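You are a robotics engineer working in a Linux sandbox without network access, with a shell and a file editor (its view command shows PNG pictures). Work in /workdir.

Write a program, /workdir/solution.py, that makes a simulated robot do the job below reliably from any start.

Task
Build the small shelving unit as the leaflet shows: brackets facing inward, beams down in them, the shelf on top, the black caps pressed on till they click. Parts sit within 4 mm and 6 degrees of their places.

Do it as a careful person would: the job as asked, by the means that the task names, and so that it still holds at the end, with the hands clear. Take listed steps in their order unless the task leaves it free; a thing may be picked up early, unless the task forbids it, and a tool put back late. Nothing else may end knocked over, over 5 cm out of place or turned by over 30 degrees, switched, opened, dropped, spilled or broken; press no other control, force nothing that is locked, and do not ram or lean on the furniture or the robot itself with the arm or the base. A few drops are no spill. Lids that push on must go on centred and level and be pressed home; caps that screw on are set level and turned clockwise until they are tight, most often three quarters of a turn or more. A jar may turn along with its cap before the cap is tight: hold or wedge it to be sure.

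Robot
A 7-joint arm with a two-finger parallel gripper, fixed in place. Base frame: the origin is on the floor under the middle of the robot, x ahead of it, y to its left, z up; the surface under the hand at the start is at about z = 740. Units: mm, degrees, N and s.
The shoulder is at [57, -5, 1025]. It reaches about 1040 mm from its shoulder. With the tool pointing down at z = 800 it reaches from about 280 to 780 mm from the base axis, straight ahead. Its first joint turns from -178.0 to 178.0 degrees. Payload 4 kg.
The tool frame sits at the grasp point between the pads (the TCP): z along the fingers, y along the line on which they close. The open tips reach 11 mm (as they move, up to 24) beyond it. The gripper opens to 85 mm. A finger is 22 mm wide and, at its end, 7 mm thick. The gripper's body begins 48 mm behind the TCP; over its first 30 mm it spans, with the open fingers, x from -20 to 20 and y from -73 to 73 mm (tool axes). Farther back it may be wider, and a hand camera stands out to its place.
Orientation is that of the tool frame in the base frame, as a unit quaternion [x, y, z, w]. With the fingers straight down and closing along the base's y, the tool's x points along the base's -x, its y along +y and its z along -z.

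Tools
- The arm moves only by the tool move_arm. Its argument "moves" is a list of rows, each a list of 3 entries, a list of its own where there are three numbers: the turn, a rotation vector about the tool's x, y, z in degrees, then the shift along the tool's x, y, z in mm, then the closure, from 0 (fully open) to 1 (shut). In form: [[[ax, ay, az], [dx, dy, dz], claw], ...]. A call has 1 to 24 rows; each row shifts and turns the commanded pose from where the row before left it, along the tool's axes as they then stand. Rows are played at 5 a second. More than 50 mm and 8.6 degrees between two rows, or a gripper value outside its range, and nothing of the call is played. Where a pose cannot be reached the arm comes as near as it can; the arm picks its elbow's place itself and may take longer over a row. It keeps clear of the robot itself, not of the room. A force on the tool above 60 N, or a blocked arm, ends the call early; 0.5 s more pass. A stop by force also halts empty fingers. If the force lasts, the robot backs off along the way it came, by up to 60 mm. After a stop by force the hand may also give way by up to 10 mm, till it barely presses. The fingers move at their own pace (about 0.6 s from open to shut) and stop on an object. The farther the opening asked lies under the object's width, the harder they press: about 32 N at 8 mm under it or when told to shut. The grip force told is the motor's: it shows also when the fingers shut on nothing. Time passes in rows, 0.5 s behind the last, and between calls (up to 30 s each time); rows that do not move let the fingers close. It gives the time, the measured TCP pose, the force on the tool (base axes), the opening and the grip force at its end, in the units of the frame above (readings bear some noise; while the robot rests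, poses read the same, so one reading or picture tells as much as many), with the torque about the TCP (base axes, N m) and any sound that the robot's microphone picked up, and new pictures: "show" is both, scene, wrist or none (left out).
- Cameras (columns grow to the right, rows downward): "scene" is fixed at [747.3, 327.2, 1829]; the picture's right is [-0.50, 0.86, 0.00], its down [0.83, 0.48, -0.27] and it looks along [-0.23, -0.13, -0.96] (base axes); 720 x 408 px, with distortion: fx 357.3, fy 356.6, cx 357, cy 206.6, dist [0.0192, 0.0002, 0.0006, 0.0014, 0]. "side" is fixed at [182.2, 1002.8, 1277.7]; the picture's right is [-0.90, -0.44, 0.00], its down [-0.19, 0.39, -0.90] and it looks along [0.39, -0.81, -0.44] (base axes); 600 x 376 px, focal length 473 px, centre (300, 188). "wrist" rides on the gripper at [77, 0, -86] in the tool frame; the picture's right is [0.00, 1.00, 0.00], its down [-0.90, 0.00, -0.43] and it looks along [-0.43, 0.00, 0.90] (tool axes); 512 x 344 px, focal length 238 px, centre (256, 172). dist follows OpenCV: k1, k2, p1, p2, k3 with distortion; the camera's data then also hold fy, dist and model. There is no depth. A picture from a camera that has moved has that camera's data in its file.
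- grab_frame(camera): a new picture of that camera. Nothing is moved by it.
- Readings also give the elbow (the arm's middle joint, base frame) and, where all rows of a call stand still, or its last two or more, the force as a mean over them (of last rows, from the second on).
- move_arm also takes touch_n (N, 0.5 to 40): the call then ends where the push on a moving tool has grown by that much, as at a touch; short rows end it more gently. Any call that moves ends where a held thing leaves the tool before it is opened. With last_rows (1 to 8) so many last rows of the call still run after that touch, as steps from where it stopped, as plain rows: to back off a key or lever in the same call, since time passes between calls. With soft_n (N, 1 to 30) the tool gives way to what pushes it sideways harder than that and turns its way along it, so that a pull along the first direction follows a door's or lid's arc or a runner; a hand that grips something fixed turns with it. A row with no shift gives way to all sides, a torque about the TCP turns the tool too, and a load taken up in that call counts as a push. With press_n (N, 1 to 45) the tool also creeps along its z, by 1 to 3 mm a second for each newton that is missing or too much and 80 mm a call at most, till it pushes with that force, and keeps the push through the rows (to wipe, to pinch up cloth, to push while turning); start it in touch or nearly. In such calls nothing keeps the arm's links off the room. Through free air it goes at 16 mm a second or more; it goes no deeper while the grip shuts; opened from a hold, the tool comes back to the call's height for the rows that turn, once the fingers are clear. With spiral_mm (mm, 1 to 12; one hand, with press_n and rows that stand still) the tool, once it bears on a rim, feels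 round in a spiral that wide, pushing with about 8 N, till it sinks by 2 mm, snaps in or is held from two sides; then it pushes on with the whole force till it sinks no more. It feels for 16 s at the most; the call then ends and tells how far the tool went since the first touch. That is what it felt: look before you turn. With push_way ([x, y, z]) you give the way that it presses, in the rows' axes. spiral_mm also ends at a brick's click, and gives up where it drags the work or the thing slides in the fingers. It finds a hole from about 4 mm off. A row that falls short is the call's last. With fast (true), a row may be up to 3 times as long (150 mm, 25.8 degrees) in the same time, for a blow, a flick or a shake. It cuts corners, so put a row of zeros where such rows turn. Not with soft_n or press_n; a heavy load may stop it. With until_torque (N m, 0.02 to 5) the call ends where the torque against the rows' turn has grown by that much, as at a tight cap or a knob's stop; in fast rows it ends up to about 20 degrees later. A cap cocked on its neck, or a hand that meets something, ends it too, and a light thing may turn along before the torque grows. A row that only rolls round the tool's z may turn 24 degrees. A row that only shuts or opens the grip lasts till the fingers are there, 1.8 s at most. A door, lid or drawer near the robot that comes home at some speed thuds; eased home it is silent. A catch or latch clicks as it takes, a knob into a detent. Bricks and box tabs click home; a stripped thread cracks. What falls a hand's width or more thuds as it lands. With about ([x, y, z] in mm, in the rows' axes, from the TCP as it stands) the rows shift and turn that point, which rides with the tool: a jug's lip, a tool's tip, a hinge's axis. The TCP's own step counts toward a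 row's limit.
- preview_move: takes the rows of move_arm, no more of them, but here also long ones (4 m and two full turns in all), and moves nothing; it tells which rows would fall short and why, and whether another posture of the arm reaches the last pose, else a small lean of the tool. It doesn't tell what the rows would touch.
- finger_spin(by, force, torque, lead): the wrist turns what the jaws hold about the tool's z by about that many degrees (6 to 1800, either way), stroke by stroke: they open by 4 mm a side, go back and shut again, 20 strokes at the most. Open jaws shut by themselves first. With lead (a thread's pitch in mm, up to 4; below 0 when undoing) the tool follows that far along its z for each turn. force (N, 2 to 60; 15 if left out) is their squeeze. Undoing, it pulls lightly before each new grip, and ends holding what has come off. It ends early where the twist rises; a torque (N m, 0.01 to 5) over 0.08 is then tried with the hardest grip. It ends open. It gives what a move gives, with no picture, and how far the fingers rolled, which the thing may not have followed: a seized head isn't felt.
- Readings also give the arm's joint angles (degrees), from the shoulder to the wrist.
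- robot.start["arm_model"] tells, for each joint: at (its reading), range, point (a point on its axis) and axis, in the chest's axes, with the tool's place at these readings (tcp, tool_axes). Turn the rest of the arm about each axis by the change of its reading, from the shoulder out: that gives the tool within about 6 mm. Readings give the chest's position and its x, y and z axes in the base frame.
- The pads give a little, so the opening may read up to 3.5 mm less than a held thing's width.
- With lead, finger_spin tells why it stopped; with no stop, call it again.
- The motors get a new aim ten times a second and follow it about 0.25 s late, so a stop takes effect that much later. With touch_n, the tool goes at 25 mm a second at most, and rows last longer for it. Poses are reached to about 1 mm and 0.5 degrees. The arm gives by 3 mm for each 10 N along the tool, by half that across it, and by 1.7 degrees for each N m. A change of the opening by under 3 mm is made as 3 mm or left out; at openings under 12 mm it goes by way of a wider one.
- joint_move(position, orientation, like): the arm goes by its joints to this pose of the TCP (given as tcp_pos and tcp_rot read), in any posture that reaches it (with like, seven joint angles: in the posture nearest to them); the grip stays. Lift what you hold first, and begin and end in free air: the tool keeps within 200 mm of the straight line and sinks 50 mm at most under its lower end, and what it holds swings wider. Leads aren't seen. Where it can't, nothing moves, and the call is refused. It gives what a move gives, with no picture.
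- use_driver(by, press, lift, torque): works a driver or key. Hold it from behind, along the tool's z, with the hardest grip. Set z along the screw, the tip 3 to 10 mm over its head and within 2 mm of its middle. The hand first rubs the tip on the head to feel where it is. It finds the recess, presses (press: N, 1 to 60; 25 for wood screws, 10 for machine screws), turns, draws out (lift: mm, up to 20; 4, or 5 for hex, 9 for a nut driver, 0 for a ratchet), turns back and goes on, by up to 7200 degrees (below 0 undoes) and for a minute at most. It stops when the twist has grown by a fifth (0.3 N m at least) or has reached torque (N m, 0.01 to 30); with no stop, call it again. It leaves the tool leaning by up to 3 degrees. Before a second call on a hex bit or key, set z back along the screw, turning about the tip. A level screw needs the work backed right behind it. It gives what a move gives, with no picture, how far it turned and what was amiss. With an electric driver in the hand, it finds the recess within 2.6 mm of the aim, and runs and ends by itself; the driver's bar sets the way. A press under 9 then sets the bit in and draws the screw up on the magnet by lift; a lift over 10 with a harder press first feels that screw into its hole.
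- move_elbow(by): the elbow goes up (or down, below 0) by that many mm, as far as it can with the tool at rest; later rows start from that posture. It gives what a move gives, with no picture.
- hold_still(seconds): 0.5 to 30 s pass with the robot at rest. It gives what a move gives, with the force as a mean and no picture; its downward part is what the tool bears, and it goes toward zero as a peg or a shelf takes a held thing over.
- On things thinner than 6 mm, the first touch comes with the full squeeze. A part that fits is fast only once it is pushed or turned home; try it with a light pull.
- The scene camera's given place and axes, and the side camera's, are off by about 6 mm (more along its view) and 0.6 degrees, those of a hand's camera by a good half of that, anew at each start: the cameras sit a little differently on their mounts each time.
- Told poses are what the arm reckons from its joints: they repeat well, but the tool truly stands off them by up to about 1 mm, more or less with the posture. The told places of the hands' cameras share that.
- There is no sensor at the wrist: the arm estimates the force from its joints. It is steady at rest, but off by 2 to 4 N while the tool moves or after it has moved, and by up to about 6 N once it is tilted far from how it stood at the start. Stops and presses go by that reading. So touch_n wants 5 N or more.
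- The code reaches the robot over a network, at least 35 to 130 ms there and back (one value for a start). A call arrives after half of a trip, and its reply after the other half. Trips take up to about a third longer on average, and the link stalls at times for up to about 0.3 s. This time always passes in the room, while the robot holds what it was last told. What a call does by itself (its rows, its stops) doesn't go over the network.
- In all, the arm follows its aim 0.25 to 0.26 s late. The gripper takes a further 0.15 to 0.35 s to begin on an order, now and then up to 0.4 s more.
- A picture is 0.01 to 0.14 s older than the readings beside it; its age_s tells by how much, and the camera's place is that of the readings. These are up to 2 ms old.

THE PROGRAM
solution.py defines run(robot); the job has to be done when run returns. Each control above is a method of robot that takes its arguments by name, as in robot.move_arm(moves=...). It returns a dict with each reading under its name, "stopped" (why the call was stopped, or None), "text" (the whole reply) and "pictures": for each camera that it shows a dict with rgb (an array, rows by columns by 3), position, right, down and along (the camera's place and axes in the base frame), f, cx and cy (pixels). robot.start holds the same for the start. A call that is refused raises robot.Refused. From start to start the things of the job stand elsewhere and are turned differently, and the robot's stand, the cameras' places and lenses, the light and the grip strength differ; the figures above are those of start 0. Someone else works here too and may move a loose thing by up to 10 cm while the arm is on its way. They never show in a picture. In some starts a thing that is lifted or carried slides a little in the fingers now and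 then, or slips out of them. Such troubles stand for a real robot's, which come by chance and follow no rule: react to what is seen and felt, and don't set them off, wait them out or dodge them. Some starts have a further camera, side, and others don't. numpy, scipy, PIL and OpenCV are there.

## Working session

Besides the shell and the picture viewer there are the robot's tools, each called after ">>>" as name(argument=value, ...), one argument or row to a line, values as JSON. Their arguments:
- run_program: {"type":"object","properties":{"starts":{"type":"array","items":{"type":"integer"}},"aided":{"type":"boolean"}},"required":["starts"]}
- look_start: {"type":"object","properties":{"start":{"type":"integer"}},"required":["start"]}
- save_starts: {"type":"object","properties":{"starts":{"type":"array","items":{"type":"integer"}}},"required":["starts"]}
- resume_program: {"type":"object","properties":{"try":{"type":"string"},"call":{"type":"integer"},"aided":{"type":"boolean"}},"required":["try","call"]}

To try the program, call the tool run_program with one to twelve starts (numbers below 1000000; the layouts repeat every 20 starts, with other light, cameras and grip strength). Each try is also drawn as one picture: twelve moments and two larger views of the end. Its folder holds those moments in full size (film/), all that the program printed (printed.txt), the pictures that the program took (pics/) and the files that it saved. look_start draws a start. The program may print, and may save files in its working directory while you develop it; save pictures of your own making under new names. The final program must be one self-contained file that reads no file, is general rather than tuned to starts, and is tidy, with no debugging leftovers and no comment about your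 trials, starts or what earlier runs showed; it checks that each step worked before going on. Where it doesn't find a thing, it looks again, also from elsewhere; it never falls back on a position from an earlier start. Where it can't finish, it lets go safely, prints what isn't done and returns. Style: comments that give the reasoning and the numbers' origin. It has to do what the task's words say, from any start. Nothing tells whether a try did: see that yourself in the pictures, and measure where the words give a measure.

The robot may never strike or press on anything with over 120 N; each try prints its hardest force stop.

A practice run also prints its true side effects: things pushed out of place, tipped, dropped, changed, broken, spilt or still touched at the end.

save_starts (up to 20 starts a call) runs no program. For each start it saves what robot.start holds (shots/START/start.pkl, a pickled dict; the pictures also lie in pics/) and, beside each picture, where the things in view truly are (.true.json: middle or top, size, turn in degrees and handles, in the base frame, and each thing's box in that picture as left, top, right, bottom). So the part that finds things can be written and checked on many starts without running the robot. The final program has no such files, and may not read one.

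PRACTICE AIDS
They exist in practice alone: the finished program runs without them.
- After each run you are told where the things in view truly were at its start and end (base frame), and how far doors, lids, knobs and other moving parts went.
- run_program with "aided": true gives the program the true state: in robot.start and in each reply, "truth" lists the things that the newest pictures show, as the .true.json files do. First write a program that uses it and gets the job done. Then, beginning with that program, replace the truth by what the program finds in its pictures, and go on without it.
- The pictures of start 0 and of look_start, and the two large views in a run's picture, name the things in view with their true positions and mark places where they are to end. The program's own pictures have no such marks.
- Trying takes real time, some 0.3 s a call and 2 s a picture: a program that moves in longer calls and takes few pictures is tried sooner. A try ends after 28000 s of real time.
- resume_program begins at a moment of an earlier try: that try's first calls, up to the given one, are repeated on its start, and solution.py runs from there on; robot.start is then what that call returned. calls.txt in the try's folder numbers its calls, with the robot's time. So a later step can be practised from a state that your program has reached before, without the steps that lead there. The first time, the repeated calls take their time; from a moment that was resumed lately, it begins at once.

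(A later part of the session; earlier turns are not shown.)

```bash
cd /workdir; cat src/30_sight.py; cat dev/hh.sh; cat dev/h6.py; cat dev/h7.py
```

```text
# ---------------------------------------------------------------- pictures

def camera_pose(picture):
    axes = np.array([picture['right'], picture['down'], picture['along']]).T
    return pose(picture['position'], Rotation.from_matrix(axes).as_matrix())


def sample(image, places):
    """The image's values at an array of (column, row) places with two leading dimensions."""
    places = np.ascontiguousarray(places, np.float32)
    return cv2.remap(image, places, None, cv2.INTER_LINEAR, borderMode=cv2.BORDER_REPLICATE)


def ramp(values, low, high):
    """0 up to `low`, 1 from `high` on, and linear between."""
    return np.clip((values - low) / (high - low), 0, 1).astype(np.float32)


class Camera:
    """The wrist camera.  Its told mount is off by some mm; `error` holds that, once it is calibrated."""

    def __init__(self, picture, tool):
        self.told_mount = inverse(tool) @ camera_pose(picture)
        self.error = np.eye(4)
        self.wood, self.gains = np.zeros(3, np.float32), np.ones(3, np.float32)  # set by balance_colours
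        self.focal = picture['f']
        self.centre = np.array([picture['cx'], picture['cy']]) - .5
        self.size = np.array(picture['rgb'].shape[1::-1])
        columns, rows = np.meshgrid(*(np.arange(n) for n in self.size))
        self.rays = self.ray(np.stack([columns, rows], -1))

    @property
    def mount(self):
        return self.told_mount @ self.error

    def ray(self, pixels):
        flat = (np.asarray(pixels) - self.centre) / self.focal
        return np.concatenate([flat, np.ones_like(flat[..., :1])], -1)

    def project(self, points):
        """Pixels of points in the camera's frame; those behind the camera land far outside the picture."""
        return points[..., :2] / np.maximum(points[..., 2:], 1) * self.focal + self.centre

    def open_sight(self, width):
        """Mask of the pixels that the hand leaves free at this opening."""
        covered = np.ones(self.size[::-1], np.uint8)
        covered[1:-1, 1:-1] = 0
        for hull in hand_hulls(width):
            pixels = self.project(apply(inverse(self.mount), hull))
            cv2.fillConvexPoly(covered, cv2.convexHull(np.round(pixels).astype(np.int32)), 1)
        return cv2.dilate(covered, np.ones((5, 5), np.uint8)) == 0

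    def free(self, sight, pixels):
        pixels = np.clip(np.round(pixels), 0, self.size - 1).astype(int)
        return sight[pixels[..., 1], pixels[..., 0]]


class View:
    """A picture of the wrist camera."""

    def __init__(self, camera, picture, width):
        self.camera, self.width, self.rgb = camera, width, picture['rgb']
        # The camera's axes are told with one more digit than the tool's, so the tool's pose is taken from them.
        self.tool = camera_pose(picture) @ inverse(camera.told_mount)
        self.smooth = cv2.GaussianBlur(self.rgb.astype(np.float32), (0, 0), .7)
        self.slopes = [cv2.Sobel(self.smooth, cv2.CV_32F, dx, 1 - dx, scale=1 / 8) for dx in (1, 0)]
        # Most of a picture is plain, so its median slope is the grain; an edge has to stand out from that.
        self.faint = 2 + 3 * np.median(np.linalg.norm(self.slopes[0], axis=2))
        self.sight = camera.open_sight(width)

    @property
    def eye(self):
        return self.tool @ self.camera.mount

    def pixels(self, points):
        return self.camera.project(apply(inverse(self.eye), points))

    def colours(self):
        """Logarithms of red over green, of blue over green and of the brightness, measured from the board's."""
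        red, green, blue = cv2.split(np.log(self.smooth + 4))
        return (cv2.merge([red - green, blue - green, (red + green + blue) / 3]) - self.camera.wood) * self.camera.gains

    def tints(self):
        """How much each pixel looks like each kind of part, from 0 to 1.  The limits lie between the values
        measured for (redness, blueness, brightness): long beam (.45, -.3, -.2), short beam (-.5, .8, -.4),
        cap (-.2, .3, -.9), shelf and base (-.28, .36, .3), post (-.18, .28, any), table (-.23, .27, .05)."""
        redness, blueness, brightness = cv2.split(self.colours())
        orange, blue = ramp(redness, .08, .25), ramp(blueness - redness, .72, .95)
        # Exposure and shade vary, so darkness is measured from the median of 130 px around.
        coarse = np.where(self.sight, brightness, np.median(brightness[self.sight]))[::4, ::4]
        around = cv2.medianBlur(np.clip(coarse * 60 + 128, 0, 255).astype(np.uint8), 33).astype(np.float32)
        darkness = (cv2.resize(around, brightness.shape[::-1]) - 128) / 60 - brightness
        black = ramp(.6 * np.clip(blueness, 0, .3) + darkness, .35, .8) * (1 - orange) * (1 - blue)
        steel = ramp(blueness - redness, .52, .59) * (1 - blue) * (1 - black)
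        # A post is as grey as the table, but it is a bar under 21 px wide that is lighter or darker.
        grey = ramp(blueness - redness, .15, .3) * (1 - blue)
        contrast = np.max([cv2.morphologyEx(cv2.GaussianBlur(brightness, (0, 0), 1), hat, np.ones((21, 21)))
                           for hat in (cv2.MORPH_TOPHAT, cv2.MORPH_BLACKHAT)], 0)
        bar = cv2.morphologyEx(ramp(contrast, .08, .18), cv2.MORPH_CLOSE, np.ones((7, 7))) * grey
        return {'orange': orange, 'blue': blue, 'black': black, 'steel': steel, 'grey': grey, 'grey bar': bar}

    def render(self, solids):
        """For each pixel, the depth of the nearest box and its number (-1 where there is none)."""
        eye = self.eye
        depth, owner = np.full(self.sight.shape, np.inf, np.float32), np.full(self.sight.shape, -1)
        for n, (axes, middle, half) in enumerate(zip(solids.axes, solids.middles, solids.halves)):
            pixels = self.pixels(middle + corners([-half, half]) @ axes.T)
            low, high = (np.clip(end, 0, self.camera.size).astype(int) for end in (pixels.min(0), pixels.max(0) + 2))
            window = np.s_[low[1]:high[1], low[0]:high[0]]
            entry = solids.entry(n, eye[:3, 3], self.camera.rays[window] @ eye[:3, :3].T)
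            owner[window][entry < depth[window]] = n
            depth[window] = np.minimum(depth[window], entry)
        return depth, owner


def balance_colours(base, views):
    """Takes the camera's colour cast, its saturation and the strength of the light from the wood around the
    base and from the base's plate, which is made to read .62 in blueness less redness."""
    def colour(xs, ys):
        points = apply(base.pose, [(x, y, 0) for x in xs for y in ys])
        return np.median(np.concatenate([sample(view.colours(), view.pixels(points)[None])[0] for view in views]), 0)

    wood, plate = colour((-110, -95, 95, 110), range(-140, 141, 20)), colour((-40, 0, 40), range(-80, 81, 20))
    gain = .62 / max((plate - wood) @ [-1, 1, 0], .3)
    views[0].camera.wood, views[0].camera.gains = wood, np.float32([gain, gain, 1])


def find_board(pictures, middle=(500, 50), span=800, cell=5):
    """The board's rough pose and how well it matched: it is the warm-coloured oblong around the cold base."""
    grid = np.arange(-span, span + 1., cell)
    points = np.stack(np.broadcast_arrays(grid[:, None] + middle[0], grid + middle[1], TABLE_HEIGHT + 9), -1)
    total, count = np.zeros(points.shape[:2]), np.zeros(points.shape[:2])
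    for picture in pictures:
        local = apply(inverse(camera_pose(picture)), points.reshape(-1, 3)).reshape(points.shape)
        flat = local[..., :2] / np.maximum(local[..., 2:], 1)
        radial = 1 + picture.get('dist', [0])[0] * (flat ** 2).sum(-1, keepdims=True)
        pixels = flat * radial * picture['f'] + [picture['cx'] - .5, picture['cy'] - .5]
        colour = np.log(sample(picture['rgb'], pixels) + 20.)
        seen = ((pixels > 0) & (pixels < picture['rgb'].shape[1::-1])).all(-1) & (np.abs(flat) < 1.5).all(-1)
        if seen.any():
            warmth = colour[..., 0] - colour[..., 2]
            total += seen * np.clip(warmth - np.percentile(warmth[seen], 30), 0, .5)
            count += seen
    warmth = (total / np.maximum(count, 1)).astype(np.float32)
    half = 470 // cell
    offsets = np.stack(np.meshgrid(*[np.arange(-half, half + 1.) * cell] * 2, indexing='ij'), -1)
    best = (-1, None)
    for yaw in np.arange(-45, 45.1, 1.5):
        x, y = np.moveaxis(offsets @ spin(yaw * Z)[:2, :2], -1, 0)
        wood = (abs(x) < 140) & (abs(y) < 400) & ~((abs(x) < 78) & (abs(y) < 126))
        cold = (abs(x) < 180) & (abs(y) < 440) & ~wood
        wood &= ~((x > -25) & (x < 125) & (y > 165) & (y < 375))  # the shelf's rack may be full or empty
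        pattern = (wood / wood.sum() - cold / cold.sum()).astype(np.float32)
        _, match, _, (j, i) = cv2.minMaxLoc(cv2.filter2D(warmth, -1, pattern, borderType=cv2.BORDER_CONSTANT))
        best = max(best, (match, turned(yaw * Z, points[i, j])), key=lambda entry: entry[0])
    return best[1], best[0]


# ---------------------------------------------------------------- fitting edges

class Edges:
    """The edges of a thing that a view should show, each with the likeliest edge found near it in the picture."""

    def __init__(self, view, thing, reach, others=None):
        shape, eye, camera = thing.shape, view.eye, view.camera
        to_camera = inverse(eye) @ thing.pose
        heights = np.einsum('nkj,nj->nk', shape.normals, inverse(to_camera)[:3, 3] - shape.points)
        facing = heights > 0
        # Of a chamfer's two edges, the outline is the one on the face that is seen more edge-on.
        blend = np.where(facing.all(1, keepdims=True), .5, abs(heights) > abs(heights[:, ::-1]))
        local = apply(to_camera, shape.points - np.einsum('nk,nkj->nj', blend * shape.bevels[:, None], shape.normals))
        pixels = camera.project(local)
        shown = np.flatnonzero(facing.any(1) & (local[:, 2] > 30) & camera.free(view.sight, pixels))
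        for solids in (Solids([thing]) if len(shape.boxes) > 1 else None, others):
            if solids:
                shown = shown[~solids.hide(eye[:3, 3], apply(thing.pose, shape.points[shown]))]
        self.count = len(shown)
        self.points, self.tangents = shape.points[shown], shape.tangents[shown]
        self.local, pixels = local[shown], pixels[shown]
        self.outline = ~facing[shown].all(1)
        along = camera.project(self.local + self.tangents @ to_camera[:3, :3].T) - pixels
        outward = camera.project(self.local + shape.normals[shown].sum(1) @ to_camera[:3, :3].T) - pixels
        across = unit(along)[:, ::-1] * [1, -1]
        across *= np.where((across * outward).sum(1, keepdims=True) < 0, -1, 1)
        # How far each edge moves across itself in the picture, in pixels, for a mm in the camera's frame.
        self.pull = np.c_[across, -(across * self.local[:, :2]).sum(1) / self.local[:, 2]] \
            * camera.focal / self.local[:, 2:]
        own_pull = self.pull @ to_camera[:3, :3]
        self.jacobian = np.c_[own_pull, np.radians(np.cross(self.points, own_pull))]
        # Edges seen nearly end-on crowd their points together; inner edges are often too faint to see.
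        self.worth = np.minimum(1, np.linalg.norm(along, axis=1) * self.local[:, 2] / camera.focal) \
            * np.where(self.outline, 1, .4)
        self.offset, self.strength = self._search(view, thing.tint, pixels, across, reach)

    def _search(self, view, tint, pixels, across, reach):
        """Scans across each edge point: the offset in pixels and the strength (0 to 1) of the best edge there."""
        if not self.count:
            return np.zeros(0), np.zeros(0)
        steps = np.arange(-math.ceil(reach) - 1., math.ceil(reach) + 2)
        places = pixels[:, None] + across[:, None] * steps[:, None]
        right, down = (sample(slope, places) for slope in view.slopes)
        a, b = across[:, None, :1], across[:, None, 1:]
        slope = np.linalg.norm(right * a + down * b, axis=2)
        clean = np.maximum(slope - .7 * np.linalg.norm(right * b - down * a, axis=2), 0)
        strength = clean ** 2 / (clean ** 2 + view.faint ** 2)
        if tint in ('orange', 'blue', 'black'):  # on the outline, the thing's colour or its shaded side has to end
            inside, outside = (np.maximum(sample(view.tints[tint], at), .6 * sample(view.tints['black'], at))
                               for at in (places - 2.5 * across[:, None], places + 2.5 * across[:, None]))
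            strength *= np.where(self.outline[:, None], ramp(inside - outside, -.05, .5), inside * outside)
        peak = (slope[:, 1:-1] > slope[:, :-2]) & (slope[:, 1:-1] >= slope[:, 2:])
        strength = strength[:, 1:-1] * peak * view.camera.free(view.sight, places[:, 1:-1])
        best = np.argmax(strength * slope[:, 1:-1] ** .5 * np.exp(-(steps[1:-1] / reach) ** 2), axis=1)
        rows = np.arange(self.count)
        before, at, after = (slope[rows, best + n] for n in range(3))
        between = np.clip((before - after) / np.minimum(2 * (before - 2 * at + after), -1e-6), -.5, .5)
        return steps[best + 1] + between, strength[rows, best]

    def weights(self, residuals, reach):
        """Weights for least squares.  Neighbouring points err alike, so each counts as if it erred by 1.5 px."""
        return self.worth * self.strength / (1 + (residuals / max(.7, reach / 3)) ** 2) ** 2 / 1.5 ** 2

    def support(self):
        """The worth of the edge points that the picture bears out, and that of all, by the axis they run along."""
        borne_out = self.strength * np.exp(-.5 * (self.offset / 1.2) ** 2)
        return np.array([borne_out * self.worth, self.worth]) @ self.tangents


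def trust(sigmas, frame=np.eye(4)):
    """Information matrix of a prior whose sigmas (mm, degrees) hold in `frame`, given in the thing's own frame."""
    axes, place = frame[:3, :3].T, frame[:3, 3]
    carry = np.block([[axes, np.radians(axes @ np.cross(np.eye(3), place).T)], [np.zeros((3, 3)), axes]])
    return carry.T @ np.diag(1 / np.square(sigmas)) @ carry


LOOSE = trust([20, 20, 20, 30, 30, 30])
FINE, WIDE = (4, 2.5, 2), (9, 6, 4, 2.5, 2)  # reaches of the edge search in pixels, round by round


def support(thing, views, others=None):
    """The share of a thing's edges that the views bear out; 0 if they show hardly any.  The few edges across
    a long thing are all that tells where it ends, so each direction counts by the cube root of its worth."""
    found, total = np.sum([Edges(view, thing, 2, others).support() for view in views], axis=0) + [[0], [1e-6]]
    return np.average(found / total, weights=np.cbrt(total) * np.minimum(total, 3)) * min(total.sum() / 15, 1)


def fit(thing, views, others=None, prior=LOOSE, reaches=WIDE, resting=False):
    """The thing moved so that its edges lie on those in the views, and their support there.
    A resting thing is kept out of the others: the shadow at its foot would draw it into the ground."""
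    fitted = thing
    for reach in reaches:
        found = [Edges(view, fitted, reach, others) for view in views]
        gone, step = difference(thing.pose, fitted.pose), np.zeros(6)
        lifts, depths = np.zeros((0, 6)), np.zeros(0)
        if resting:
            numbers, ways, depths = others.contacts(apply(fitted.pose, thing.shape.skin), 4.)
            ways = ways @ fitted.pose[:3, :3]
            lifts = np.c_[ways, np.radians(np.cross(thing.shape.skin[numbers], ways))]
        for _ in range(4):
            sunk = depths > lifts @ step - .05
            matrix = prior + 10 * lifts[sunk].T @ lifts[sunk]
            vector = -prior @ gone + 10 * lifts[sunk].T @ depths[sunk]
            for edges in found:
                weighted = edges.jacobian.T * edges.weights(edges.offset - edges.jacobian @ step, reach)
                matrix += weighted @ edges.jacobian
                vector += weighted @ edges.offset
            step = np.linalg.solve(matrix, vector)
        fitted = fitted.at(fitted.pose @ twist(step))
    return fitted, support(fitted, views, others)


def calibrate(base, views, others):
    """Fits the base's pose and the error of the camera's mount together, from views of the base all round."""
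    camera = views[0].camera
    level = turned(heading(base.pose[:3, 0]) * Z, np.r_[base.pose[:2, 3], TABLE_HEIGHT + BOARD_THICKNESS])
    # The base lies level on a table of about the told height; the mount is true to some 4 mm (more along
    # the view) and 0.4 degrees.
    prior = np.diag(1 / np.square([30, 30, .4, .03, .03, 10, 4, 4, 8, .4, .4, .4]))
    for reach in (9, 7, 5, 4, 3, 2, 2):
        found = [Edges(view, base, reach, others) for view in views]
        gone, step = np.r_[difference(level, base.pose), difference(np.eye(4), camera.error)], np.zeros(12)
        for _ in range(4):
            matrix, vector = prior.copy(), -prior @ gone
            for edges in found:
                jacobian = np.c_[edges.jacobian, -edges.pull, -np.radians(np.cross(edges.local, edges.pull))]
                weighted = jacobian.T * edges.weights(edges.offset - jacobian @ step, reach)
                matrix += weighted @ jacobian
                vector += weighted @ edges.offset
            step = np.linalg.solve(matrix, vector)
        base, camera.error = base.at(base.pose @ twist(step[:6])), camera.error @ twist(step[6:])
    for view in views:
        view.sight = camera.open_sight(view.width)
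    return base, support(base, views, others)


cd /workdir/dev
python3 h6.py /tmp/h_$1_a.pkl $(cd ../runs; ls -d 022_* 027_*) &
python3 h6.py /tmp/h_$1_b.pkl $(cd ../runs; ls -d 024_* 028_*); wait
from lib import *
import types,re
def terr(e,name,T):
    tr=[t for t in e['truth'] or [] if t['name'].endswith(name) and t['name']!='shelving base']
    if not tr: return None
    sh=PARTS[name].shape.corners; c=apply(T,(sh.min(0)+sh.max(0))/2)
    t=min(tr,key=lambda t:np.linalg.norm(c-t['centre'])); return c-t['centre']
def rec(run):
    d=glob.glob(f'/workdir/runs/{run}*')[0]; R=Rec.__new__(Rec); D=pickle.load(open(d+'/data.pkl','rb')); R.E=D['views']; R._v={}
    st=pickle.load(open('/workdir/shots/0/start.pkl','rb')); c=Camera(st['pictures']['wrist'],P(st))
    p=dict(R.E[0]['picture']); p['rgb']=cv2.imdecode(p['rgb'],1)
    R.cam=Camera(D['start']['pictures']['wrist'],P(D['start'])) if D['start'].get('pictures',{}).get('wrist') else Camera(p,camera_pose(p)@inverse(c.told_mount))
    R.cam.error=twist(np.array(re.search(r'cam \[(.*)\]',open(d+'/log.txt').read()).group(1).split(),float)); return R
res={}
for run in sys.argv[2:]:
    R=rec(run); pil=types.SimpleNamespace(held=None,grasp=None,bench=None); prev=None; rows=[]
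    for n,e in enumerate(R.E):
        if not e['held']: prev=None; continue
        first=prev is None; prev=n
        if first: pil.held=PARTS[e['held'][0]].at(e['held'][1]); pil.grasp=e['held'][1]; k=0
        k+=1
        if k>3: continue
        pil.bench=R.bench(n); lk=Lookout(None,pil); v=R.view(n)
        try: lk.see_held(v,just_taken=first)
        except Trouble as t: print(run,n,t); continue
        er=terr(e,pil.held.name,v.tool@pil.held.pose); R._v={}
        if er is not None: rows.append((n,k,pil.held.name,er))
    mid=np.median([r[3] for r in rows],0)
    for n,k,name,er in rows: res[run,n]=(k,name,er-mid)
pickle.dump(res,open(sys.argv[1],'wb'))
import pickle,sys,glob,numpy as np
np.set_printoptions(precision=1,suppress=True)
for tag in sys.argv[1:]:
    r={}
    for f in glob.glob(f'/tmp/h_{tag}_*.pkl'): r.update(pickle.load(open(f,'rb')))
    print('==',tag)
    for name in ('post','long beam','short beam','shelf','cap'):
        e=np.array([np.linalg.norm(x[2]) for x in r.values() if x[1]==name and x[0]==3]); print(name,len(e),np.percentile(e,[50,90,100]),(e>2).sum())
    if tag==sys.argv[-1]: print([(k[0][4:],k[1],x[1],x[2].round(1).tolist()) for k,x in r.items() if x[0]==3 and np.linalg.norm(x[2])>2.2])
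```

```bash
cd /workdir; cat src/10_geometry.py; cat src/80_work.py
```

```text
"""Builds the small shelving unit: posts, long beams, short beams, shelf, caps (the leaflet's order).

Every part is modelled as a few boxes.  Its pose is found by fitting the model's edges to pictures of
the wrist camera, which is first calibrated on the unit's base.  A planner picks a grip that is free of
collisions and within reach both where the part lies and where it belongs; if there is none, the part
is turned over in steps and set down in between.  Parts go in under force guard and are checked by eye
afterwards.  Whatever has moved, slid or fallen is looked for anew.

Units are mm, degrees and N.  A pose is a 4 x 4 matrix in the robot's base frame.
"""
import collections
import contextlib
import functools
import itertools
import math
import types

import cv2
import numpy as np
from scipy import ndimage
from scipy.spatial import KDTree
from scipy.spatial.transform import Rotation

X, Y, Z = np.eye(3)


class Trouble(Exception):
    """A step did not work out; the caller looks again and tries anew."""


class NoWay(Trouble):
    """No way to a pose was found; the hand is still in free air."""


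# ---------------------------------------------------------------- poses

def pose(place=(0, 0, 0), axes=np.eye(3)):
    result = np.eye(4)
    result[:3, :3], result[:3, 3] = axes, place
    return result


def spin(vector):
    """Rotation matrix of a rotation vector in degrees."""
    return cv2.Rodrigues(np.radians(np.asarray(vector, float)))[0]


def spin_vector(axes):
    return Rotation.from_matrix(axes).as_rotvec(degrees=True)


def turned(vector, place=(0, 0, 0)):
    return pose(place, spin(vector))


def inverse(frame):
    return pose(-frame[:3, :3].T @ frame[:3, 3], frame[:3, :3].T)


def apply(frame, points):
    """Points given in a frame (or in each of a stack of frames), in the frame's parent."""
    points = np.asarray(points, float)
    shift = frame[..., :3, 3] if points.ndim == 1 else frame[..., None, :3, 3]
    return points @ np.swapaxes(frame[..., :3, :3], -1, -2) + shift


def shifted(frame, by):
    """The pose moved along the room's axes."""
    return pose(by) @ frame


def twist(step):
    """The small motion [shift, rotation vector] as a pose."""
    return turned(step[3:], step[:3])


def difference(start, end):
    """The motion from one pose to another as [shift, rotation vector], in the first one's axes."""
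    step = inverse(start) @ end
    return np.r_[step[:3, 3], spin_vector(step[:3, :3])]


def apart(first, second):
    """Distance and angle between two poses."""
    step = difference(first, second)
    return np.linalg.norm(step[:3]), np.linalg.norm(step[3:])


def unit(vectors):
    return vectors / np.maximum(np.linalg.norm(vectors, axis=-1, keepdims=True), 1e-9)


def lean(direction):
    """Angle between a unit vector and straight up."""
    return np.degrees(np.arccos(np.clip(direction[..., 2], -1, 1)))


def heading(direction):
    return math.degrees(math.atan2(direction[1], direction[0]))


def tool_axes(yaw, tilt=0):
    """Fingers down with the camera's side toward yaw; a tilt above 0 leans the fingertips to that side."""
    return spin(yaw * Z) @ np.diag([1., -1, -1]) @ spin(tilt * Y)


# ---------------------------------------------------------------- the kit

def block(x, y, half_x, half_y, bottom, top):
    """A box, as its lowest and its highest corner."""
    return [[x - half_x, y - half_y, bottom], [x + half_x, y + half_y, top]]


def tube(x, y, outer, inner, bottom, top):
    """The four walls of a square tube."""
    middle, half = (outer + inner) / 2, (outer - inner) / 2
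    return [wall for side in (-middle, middle) for wall in (block(x + side, y, half, outer, bottom, top),
                                                            block(x, y + side, outer, half, bottom, top))]


def corners(box):
    return np.array(list(itertools.product(*np.transpose(box))))


class Shape:
    """A union of boxes, with points every `spacing` mm along its convex edges.
    The edges are chamfered by `bevel` mm, those of thin boxes by a fifth of their thickness."""

    def __init__(self, boxes, spacing, bevel=1.2):
        self.boxes = np.array(boxes, float)
        self.corners = np.concatenate([corners(box) for box in self.boxes])
        samples, bevels = [], []
        for box, (i, j, k) in itertools.product(self.boxes, [(0, 1, 2), (1, 2, 0), (2, 0, 1)]):
            count = int((box[1, i] - box[0, i]) / spacing)
            for side_j, side_k, n in itertools.product((0, 1), (0, 1), range(count)):
                point = np.zeros(3)
                point[[i, j, k]] = np.interp(n + .5, [0, count], box[:, i]), box[side_j, j], box[side_k, k]
                samples.append([point, np.eye(3)[i], np.eye(3)[j] * (2 * side_j - 1), np.eye(3)[k] * (2 * side_k - 1)])
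                bevels.append(min(bevel, min(box[1] - box[0]) / 5))
        samples = np.array(samples)
        # Where boxes join there is no edge: around a true one, three of the four quarters are empty.
        convex = np.ones(len(samples), bool)
        for a, b in ((.1, .1), (.1, -.1), (-.1, .1)):
            probes = (samples[:, 0] + a * samples[:, 2] + b * samples[:, 3])[:, None]
            convex &= ~((probes > self.boxes[:, 0]) & (probes < self.boxes[:, 1])).all(2).any(1)
        self.points, self.tangents, self.normals = samples[convex, 0], samples[convex, 1], samples[convex, 2:]
        self.bevels = np.array(bevels)[convex]

    def skin(self):
        """Points for testing contact: those on the edges, and a grid of 10 mm over the boxes."""
        grids = [itertools.product(*(np.linspace(low, high, 2 + int((high - low) / 10)) for low, high in box.T))
                 for box in self.boxes]
        return np.r_[self.points, list(itertools.chain(*grids))]

    def inward(self):
        """For each point of the skin, the way toward the middle of its box, by 3 mm at most along each axis."""
        middles = self.boxes.mean(1)
        owners = (abs(self.skin[:, None] - middles) - (self.boxes[:, 1] - middles)).max(2).argmin(1)
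        return np.clip(middles[owners] - self.skin, -3, 3)


class Solids:
    """The boxes of several things, placed in the room."""

    def __init__(self, things):
        rows = [(thing.pose[:3, :3], apply(thing.pose, box.mean(0)), (box[1] - box[0]) / 2, thing)
                for thing in things for box in thing.shape.boxes]
        self.axes, self.middles, self.halves = (np.array([row[n] for row in rows]) for n in range(3))
        self.things, self.owners = things, [row[3] for row in rows]

    def _near(self, low, high):
        reach = np.einsum('nij,nj->ni', np.abs(self.axes), self.halves)
        return np.flatnonzero(((self.middles + reach > low) & (self.middles - reach < high)).all(1))

    def clearance(self, centres, radii, enough=30.):
        """Least gap between the boxes and a set of balls (or each of a stack of sets), up to `enough`."""
        gaps = np.full(centres.shape[:-1], enough)
        flat = centres.reshape(-1, 3)
        spread = np.max(radii) + enough
        for n in self._near(flat.min(0) - spread, flat.max(0) + spread):
            outside = np.abs((centres - self.middles[n]) @ self.axes[n]) - self.halves[n]
            beyond = np.maximum(outside, 0)
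            distance = np.sqrt(np.einsum('...i,...i', beyond, beyond))
            gaps = np.minimum(gaps, np.where(distance > 0, distance, -1.) - radii)
        return gaps.min(-1)

    def contacts(self, points, within):
        """The points that are in a box or within that far of one: (their numbers, ways out, depths)."""
        found = [(np.zeros(0, int), np.zeros((0, 3)), np.zeros(0))]
        for n in self._near(points.min(0) - within, points.max(0) + within):
            local = (points - self.middles[n]) @ self.axes[n]
            outside = np.abs(local) - self.halves[n]
            near = np.flatnonzero(np.sort(outside)[:, 1:].clip(0) @ [1e3, 1] < within)
            axis = outside[near].argmax(1)
            found.append((near, self.axes[n].T[axis] * np.sign(local[near, axis])[:, None], -outside[near, axis]))
        return [np.concatenate(column) for column in zip(*found)]

    def entry(self, n, origin, rays, shrink=0.):
        """Multiples of the rays at which they enter box n; infinite where they miss it."""
        start, local = (origin - self.middles[n]) @ self.axes[n], rays @ self.axes[n]
        local = np.where(np.abs(local) < 1e-9, 1e-9, local)
        half = np.sign(local) * (self.halves[n] - shrink)
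        first, last = ((-half - start) / local).max(-1), ((half - start) / local).min(-1)
        return np.where((first < last) & (first > 0), first, np.inf)

    def travel(self, points, way):
        """How far a set of points (or each of a stack of sets) can go that way before one of them meets a box."""
        ends = points.reshape(-1, 3) + np.array([0 * way, 1000 * way])[:, None]
        near = self._near(ends.min((0, 1)), ends.max((0, 1)))
        return np.min([np.full(points.shape[:-1], np.inf)] + [self.entry(n, points, way) for n in near], 0).min(-1)

    def hide(self, eye, points):
        """Which of the points lie behind a box.  The boxes shrink a little, so as not to hide their own edges."""
        hidden = np.zeros(len(points), bool)
        if len(points):
            for n in self._near(np.minimum(points.min(0), eye), np.maximum(points.max(0), eye)):
                hidden |= self.entry(n, eye, points - eye, shrink=.4) < 1
        return hidden


class Thing:
    """Something in the room.  Its tint is the colour class by which it is told from its surroundings."""

    def __init__(self, name, shape, at, tint=None):
        self.name, self.shape, self.pose, self.tint = name, shape, at, tint

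    def at(self, other_pose):
        return Thing(self.name, self.shape, other_pose, self.tint)


# The kit's dimensions, as measured in close-ups.  The base and the board have their origin in the middle
# of the face where they meet, x pointing away from the robot and y to its left.
TABLE_HEIGHT = 740.
BOARD_THICKNESS, PLATE_THICKNESS, SOCKET_TOP = 9., 8., 34.
SOCKET_X, SOCKET_Y = 62., 110.
POST_LENGTH, POST_WIDTH = 160., 18.
BRACKET_FLOOR = 104.  # over the post's foot
BEAM_WIDTH, BEAM_HEIGHT = 12., 22.
CAP_WIDTH, CAP_HEIGHT = 25., 16.
CORNERS = [(1, 1), (-1, 1), (1, -1), (-1, -1)]
HOLDERS = [(95., -190. - 56 * n) for n in range(4)]

SOCKET = Shape(tube(0, 0, 13.3, 10.3, PLATE_THICKNESS, SOCKET_TOP), 2, .7)
BASE = Shape([block(0, 0, 78, 126, 0, PLATE_THICKNESS)]
             + [wall + [x * SOCKET_X, y * SOCKET_Y, 0] for x, y in CORNERS for wall in SOCKET.boxes], 3, .7)
BOARD = Shape([block(0, 0, 140, 400, -BOARD_THICKNESS, 0)], 8, .7)
# What is fixed on the board, all of it black: post holders, rails for the shelf, clips for the beams.
FIXTURES = Shape([wall for x, y in HOLDERS for wall in tube(x, y, 13.6, 9.6, 0, 14)]
                 + [block(50, 270 + side * 60, 55, 6, 0, 14) for side in (-1, 1)]
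                 + [block(x + side * 9.4, -275 + end * reach, 2.1, 7, 0, 6)
                    for x, reach in ((25, 60.3), (-21.6, 60.3), (-68, 31.5), (-114.4, 31.5))
                    for side in (-1, 1) for end in (-1, 1)], 4)
KIT = Shape(np.r_[BASE.boxes, BOARD.boxes, FIXTURES.boxes], 3, .7)
LABEL = Shape([block(-127.5, 0, 10, 78, 0, .2)], 50)  # white, and of about a post's size
# The table ends 85 mm before the board and 180 mm to its left.
TABLE = Shape([block(170, -35, 395, 615, -40, -BOARD_THICKNESS)], 200)
# Room that the hand stays out of: the wall to the right, and the leaflet, which stands behind the
# board's left half and leans back by a little over half its height.
KEEP_OUT = Shape([block(0, -740, 900, 100, -100, 900)]
                 + [block(457 + .55 * z, 290, 300, 280, z - 10, z + 20) for z in range(0, 270, 30)], 200)
# The same in the robot's frame: its stand and column, and all that is behind them, such as the scene camera's pole.
ROBOT = Shape([block(0, 0, 115, 240, 0, 1080), block(-300, 0, 330, 900, 0, 2000)], 200)

# A post has its origin in its middle, z up, and its brackets (a floor and two cheeks) toward x and y.
_BRACKET = [[[9, -9, 20], [20, 9, 24]], [[9, 7.2, 24], [20, 9, 40]], [[9, -9, 24], [20, -7.2, 40]]]
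POST = Shape([block(0, 0, 9, 9, -80, 80)] + _BRACKET + [np.array(box)[:, [1, 0, 2]] for box in _BRACKET], 2.5)
# Beams lie along their x and stand on a narrow face.
LONG_BEAM = Shape([block(0, 0, 100.5, BEAM_WIDTH / 2, -BEAM_HEIGHT / 2, BEAM_HEIGHT / 2)], 2.5, 1.5)
SHORT_BEAM = Shape([block(0, 0, 52.5, BEAM_WIDTH / 2, -BEAM_HEIGHT / 2, BEAM_HEIGHT / 2)], 2, 1.5)
# The shelf's origin is in the middle of its plate's underside; it has a fin on top and two lips below.
SHELF = Shape([block(0, 0, 71, 100, 0, 3), block(0, 0, 49.5, 3, 3, 31)]
              + [block(side * 70, 0, 1, 100, -5, 0) for side in (-1, 1)], 4)
# A cap is open toward its -z.
CAP = Shape([block(0, 0, CAP_WIDTH / 2, CAP_WIDTH / 2, -CAP_HEIGHT / 2, CAP_HEIGHT / 2)], 1.5, 1.4)
CAP.skin = CAP.skin[abs(CAP.skin[:, :2]).max(1) > 12]  # only its walls count, since a post fits inside
PARTS = {part.name: part for part in (
    Thing('post', POST, np.eye(4), 'grey'), Thing('long beam', LONG_BEAM, np.eye(4), 'orange'),
    Thing('short beam', SHORT_BEAM, np.eye(4), 'blue'), Thing('shelf', SHELF, np.eye(4), 'steel'),
    Thing('cap', CAP, np.eye(4), 'black'))}


# ---------------------------------------------------------------- the work

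TOUCH = 7.  # N; the force reading is off by up to 4 N while the tool moves
PATIENCE = 12  # troubles over any one part
# What must be left alone once a part of each kind is on.  A cap that has clicked would pull its post out.
HOLDS_DOWN = {'post': [], 'long beam': ['post'], 'short beam': ['post'], 'shelf': ['long beam', 'short beam'],
              'cap': ['shelf', 'cap']}
OFFSETS = (0 * X, 0 * X, .8 * Y, -.8 * Y, .8 * X, -.8 * X)  # from a place as it is seen, try by try


def way_in(name):
    """The poses, relative to its place, through which a part is let down from over its entry.
    Beams and shelf have half a mm of play between the posts, and the shelf's lips one around the beams.
    So one end goes in first with some mm to spare and is then moved over, to make room for the other.
    The posts give way to that, since they can sway by 4 mm at their tops."""
    def one_end_first(axis, half, rim, depth, spare, over):
        tilt = math.degrees((depth + 4) / (2 * half)) * np.cross(Z, axis)
        return [turned(tilt * share, axis * aside + height * Z) for share, aside, height in (
            (1, spare, rim + depth / 2 + 6), (1, spare, rim + 2 - depth / 2), (1, over, rim + 2 - depth / 2),
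            (0, over, rim - depth), (0, 0, rim - depth))]

    if name == 'shelf':  # it hides two of the posts, so it needs the most room
        return one_end_first(Y, 100, ENTRIES[name] - 2, 7, -3.5, 3.5) + one_end_first(X, 70, 5, 3.5, 2.5, -1.5)
    if 'beam' in name:
        return one_end_first(X, PARTS[name].shape.boxes[0, 1, 0], ENTRIES[name], 5, -2.5, 2)
    return []


class Builder:
    """Moves the parts, one at a time."""

    def __init__(self, robot):
        self.bench = Bench(find_board([robot.start['pictures']['scene']])[0])
        self.pilot = Pilot(robot, self.bench)
        self.arm, self.lookout = self.pilot.arm, Lookout(robot, self.pilot)
        self.planner = Planner(self.bench, self.pilot.kinematics)
        self.origin = None  # where the held part was taken from
        self.setbacks = collections.Counter()  # by part and by place

    def _corrected(self, view):
        """The tool stands some tenths of a mm off its aim.  Gives the aim that brings it to a pose near this view's."""
        shift, turn = self.arm.aim[:3, 3] - view.tool[:3, 3], view.tool[:3, :3].T @ self.arm.aim[:3, :3]
        return lambda tool: shifted(tool, shift) @ pose(axes=turn)

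    def _approach(self, part, move, views):
        """Brings the open fingers before the part and takes a last look.  Gives the aim for any pose of the tool."""
        tool = part.pose @ move.grip
        self.arm.set_opening(move.opening)
        self.pilot.go(tool @ pose(-APPROACH * Z), then=[tool, shifted(tool, LIFT * Z)])
        views = views + [self.pilot.picture()]
        self.lookout.confirm(part, views)
        aim = self._corrected(views[-1])
        self.arm.move(aim(part.pose @ move.grip @ pose(-(APPROACH - 10) * Z)))
        return aim

    def push(self, part, move, views):
        """Slides a part aside.  The fingertips may have to skim the ground, so they feel for it first."""
        arm, shift = self.arm, (move.target - part.pose)[:3, 3] * [1, 1, 0]
        run_up = RUN_UP * unit(shift)
        grip = inverse(part.pose) @ shifted(part.pose @ move.grip, -run_up)
        aim = self._approach(part, move._replace(grip=grip), views)
        start = aim(part.pose @ grip)
        if arm.move(start, shifted(start, -4.5 * Z), step=4, touch=TOUCH):
            start = shifted(arm.aim, (aim(arm.pose)[2, 3] + .4 - arm.aim[2, 3]) * Z)
        arm.move(start, pressing=True)
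        arm.move(shifted(start, run_up + shift), step=4, touch=12)
        gone = np.clip(np.linalg.norm((arm.aim - start)[:3, 3]) - RUN_UP, 0, None)
        part.pose = shifted(part.pose, gone * unit(shift))
        arm.move(shifted(arm.aim, 2 * Z - run_up), step=5)
        self.pilot.rise(arm.aim[2, 3] + LIFT)

    def take(self, part, move, views):
        """Grips a part and lifts it."""
        pilot, arm = self.pilot, self.arm
        aim = self._approach(part, move, views)
        tool = part.pose @ move.grip
        arm.move(aim(tool), step=5, touch=TOUCH + 1)
        reached = apart(tool, arm.pose)[0] < 3
        if reached:
            arm.fingers(0)
        if not reached or abs(arm.width - move.width) > 3.5:
            self._let_go(move.opening)
            raise Trouble(f'the fingers did not get hold of the {part.name}')
        self.bench.forget(part)
        # The pads centre the part and square it; only its place and turn between them are kept from before.
        pilot.grasp = twist(difference(arm.pose, tool) * [1, 0, 1, 0, 1, 0]) @ inverse(move.grip)
        pilot.held, self.origin, part.pose = part, part.pose, pilot.grasp
        self.lookout.see_held(pilot.picture(), just_taken=True)
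        in_unit = self.origin[2, 3] - self.bench.base.pose[2, 3] > BRACKET_FLOOR  # then it has to clear the posts
        if arm.move(shifted(arm.aim, (LIFT + 25 * in_unit) * Z), step=10, touch=25):
            self._lower(move.opening)
            raise Trouble(f'the {part.name} is stuck')
        self.lookout.see_held(pilot.picture())

    def _line_up(self, move, height, offset):
        """Brings the held part over its target by eye.  Gives the target, and the aim for any pose of the part."""
        held, target = self.pilot.held, move.target
        for _ in range(4):
            view = self.pilot.picture()
            self.lookout.see_held(view)
            if move.place:
                nominal = self.bench.base.pose @ PLACES[move.place]
                target = self.lookout.seat(move.place, view) @ pose(offset) @ inverse(nominal) @ move.target
            if not self.planner.still_free(target, held, move.width):
                raise Trouble(f'the {held.name} has slid too far in the fingers')
            corrected, hover = self._corrected(view), shifted(target, height * Z)
            if worst_gap(held.shape, view.tool @ held.pose, hover) < 1.5:
                break
            self.arm.move(corrected(hover @ inverse(held.pose)), touch=15)
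        return target, lambda at, grip=inverse(held.pose): corrected(at @ grip)

    def _let_go(self, opening):
        """Takes the pressure off, opens the fingers and backs away along them."""
        arm = self.arm
        arm.move(shifted(arm.aim, max(arm.pose[2, 3] - arm.aim[2, 3], 0) * Z), pressing=True)
        arm.fingers(opening)
        self.pilot.held = None
        arm.move(arm.aim @ pose(-APPROACH * Z), step=20)

    def _hover(self, move, height):
        """Carries the held part to that height over its target."""
        tool = move.target @ inverse(self.pilot.held.pose)
        self.pilot.go(shifted(tool, height * Z), then=[tool, tool @ pose(-APPROACH * Z)])

    def _lower(self, opening):
        """Lets the held part straight down and go; by touch, so that it works even if the part cannot be made out."""
        arm, part = self.arm, self.pilot.held
        depth = min(headroom(part, arm.pose @ part.pose, self.bench.solids()), arm.pose[2, 3] - TABLE_HEIGHT)
        arm.move(shifted(arm.aim, -(depth + 1.5) * Z), step=3, touch=TOUCH)
        if arm.width > 4:
            part.pose = arm.pose @ part.pose
            self.bench.loose.append(part)
        self._let_go(opening)

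    def set_down(self, move):
        """Puts the held part down on a free spot."""
        self._hover(move, HOVER)
        with contextlib.suppress(Trouble):
            self._line_up(move, HOVER, 0 * X)
        self._lower(move.release)

    def fit_in(self, move):
        """Lets the held part down into its place.  If it meets a rim, it is tried again a little to one side."""
        pilot, arm, part = self.pilot, self.arm, self.pilot.held
        height, clicks = ENTRIES[part.name] + HOVER, arm.clicks
        symmetry = inverse(self.bench.base.pose @ PLACES[move.place]) @ move.target
        self._hover(move, height)
        # A long part that lands on one end turns between the pads, and has to be taken anew.
        for _ in range(1 if way_in(part.name) else 5):
            offset = OFFSETS[self.setbacks[move.place] % len(OFFSETS)]
            target, aim = self._line_up(move, height, offset)
            steps = [pose((ENTRIES[part.name] + 12) * Z)] + way_in(part.name)
            # The arm cuts corners, so it stays at each of them for a row.
            path = [aim(target @ inverse(symmetry) @ step @ symmetry) for step in steps for _ in range(2)]
            arm.move(*path, aim(shifted(target, -14 * Z)), step=4, touch=TOUCH)
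            self.lookout.see_held(pilot.picture())
            # A cap stops up to 4 mm short of home until it is pressed.
            reached = arm.pose @ part.pose
            short = reached[2, 3] - target[2, 3]
            if short < (5.5 if part.name == 'cap' else 4) and apart(reached, target)[1] < 8:
                break
            self.setbacks[move.place] += 1
            arm.move(shifted(arm.aim, (height - max(short, 0)) * Z), step=8, touch=20)
        else:
            raise Trouble(f'the {part.name} does not go in')
        if part.name == 'cap':
            self._press_home(clicks, 26)  # the pads hold about 28 N
        part.pose = target
        self.bench.built[move.place] = part
        self._let_go(move.release)
        if part.name != 'cap':
            if not self.lookout.check(move.place, [pilot.picture()]):
                raise Trouble(f'the {part.name} is not in its place')
        elif arm.clicks == clicks:
            self._press_from_above(move.place)

    def _press_home(self, clicks, most):
        """Pushes down by about 3 N a step till there are more than these clicks, or the force is that high."""
        arm = self.arm
        for _ in range(14):
            if arm.clicks > clicks or arm.force[2] > most:
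                break
            arm.move(shifted(arm.aim, -2.5 * Z), pressing=True)
        arm.move(shifted(arm.aim, (arm.pose[2, 3] - arm.aim[2, 3]) * Z), pressing=True)

    def _press_from_above(self, place):
        """Presses a cap home with the tips of the shut fingers."""
        arm, cap = self.arm, self.bench.built[place]
        start, clicks = arm.aim, arm.clicks
        arm.fingers(0)
        tips = corners([[-11, -7, tip_reach(0)], [11, 7, tip_reach(0)]]) @ start[:3, :3].T
        lowest = tips[tips[:, 2] < tips[:, 2].min() + 1].mean(0)
        contact = pose(apply(cap.pose, CAP_HEIGHT / 2 * Z) - lowest, start[:3, :3])
        arm.move(shifted(contact, 20 * Z))
        arm.move(shifted(contact, -6 * Z), step=3, touch=TOUCH)
        self._press_home(clicks, 38)
        arm.move(shifted(contact, 20 * Z), start)
        arm.fingers(FULL_OPENING)
        if arm.clicks == clicks:
            self.bench.unbuild(place)
            raise Trouble('the cap did not click')

    def _beam_over(self, part):
        """The place of a beam that is over a fallen part and can be taken out again, or None.  Long ones go first."""
        built = self.bench.built
        if not self.bench.among_posts(part) or ('shelf', 0) in built:
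            return None
        return min((place for place in built if 'beam' in place[0]), default=None,
                   key=lambda place: (place[0] != 'long beam', apart(built[place].pose, part.pose)[0]))

    def handle(self, part, afresh=False):
        """Puts a part in, by way of as many stops as it needs.  With `afresh`, it is only moved to a free spot."""
        for _ in range(8):
            views = self.lookout.inspect(part)
            for place in self.open_places():  # a part that slips just over its place may fall right into it
                if not afresh and place[0] == part.name != 'cap' and self.lookout.in_place(place, part.pose):
                    self.bench.forget(part)
                    self.bench.built[place] = part
                    return None
            move = self.planner.plan(part, afresh)
            if move and move.release:
                self.take(part, move, views)
                if move.place:
                    return self.fit_in(move)
                self.set_down(move)
                if afresh:
                    return None
            elif place := self._beam_over(part):  # the hand is wider than the gap between the long beams
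                return self.handle(self.bench.unbuild(place), afresh=True)
            elif move:
                self.push(part, move, views)
            else:
                raise Trouble(f'no grip on the {part.name} can be reached')
        raise Trouble(f'the {part.name} does not come to lie as it should')

    def free_hand(self):
        """Puts down whatever is still held, and rises clear of the work."""
        arm, pilot = self.arm, self.pilot
        if pilot.held and arm.width > 4:
            for move in self.planner.parkings(pilot.held, arm.width, self.origin):
                with contextlib.suppress(NoWay):
                    self.set_down(move)
                    break
            else:
                self._lower(arm.width + 10)
        pilot.held = None
        with contextlib.suppress(NoWay):  # then the next move finds its own way out
            pilot.rise(HIGH + 20)

    def open_places(self):
        return [place for place in PLACES if place not in self.bench.built]

    def step(self):
        """Does the next thing in the leaflet's order."""
        bench, lookout, name = self.bench, self.lookout, self.open_places()[0][0]
        for zones in (lookout.NEAR, lookout.NEAR + lookout.FAR):
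            if lookout.missing(name):
                lookout.survey(zones)
        # Parts of later steps that the unit would shut in are first moved into the open.
        shut_in = [part for part in bench.loose if part.name != name and (
            bench.among_posts(part) or not (bench.built or self.setbacks[part]) and self.planner.shut_in(part))]
        parts = shut_in or [part for part in bench.loose if part.name == name]
        if not parts:
            raise Trouble(f'no {name} was found')
        part = min(parts, key=lambda part: (self.setbacks[part], apart(part.pose, bench.base.pose)[0]))
        self.setbacks[part] += 1
        if self.setbacks[part] > 4:  # it may have been seen wrongly, or be no part at all
            bench.forget(part)
            return
        self.handle(part, afresh=bool(shut_in))

    def build(self):
        """Builds the unit.  What is built is checked after each trouble, and before the next kind goes onto it."""
        bench, lookout = self.bench, self.lookout
        lookout.get_bearings()
        troubles, checked_for = collections.Counter(), 'post'
        while self.open_places() and troubles[len(bench.built)] < PATIENCE:
            try:
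                if checked_for != self.open_places()[0][0]:
                    self.free_hand()
                    kinds = {kind for kind, _ in bench.built}
                    lookout.audit(kinds.difference(*(HOLDS_DOWN[kind] for kind in kinds)))
                    checked_for = self.open_places()[0][0]
                self.step()
            except (Trouble, ValueError) as trouble:  # the latter is numpy's answer to a fit with nothing to go by
                print(f'Trying anew: {trouble}.')
                troubles[len(bench.built)] += 1
                checked_for = None
        self.free_hand()
        lookout.audit({'shelf', 'cap'})  # they sit on all the other parts, and hide much of them


def run(robot):
    """Builds the unit, ends with the hand empty and clear of it, and prints what is not done."""
    builder = Builder(robot)
    for stage in (builder.build, builder.free_hand):
        try:
            stage()
        except (Trouble, ValueError, robot.Refused) as trouble:
            print(f'Stopped: {trouble}.')
    left = collections.Counter(name for name, _ in builder.open_places())
    if left:
        print('Not done: ' + ', '.join(f'{count} x {name}' for name, count in left.items()))
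    else:
        print('The unit is built.')
```

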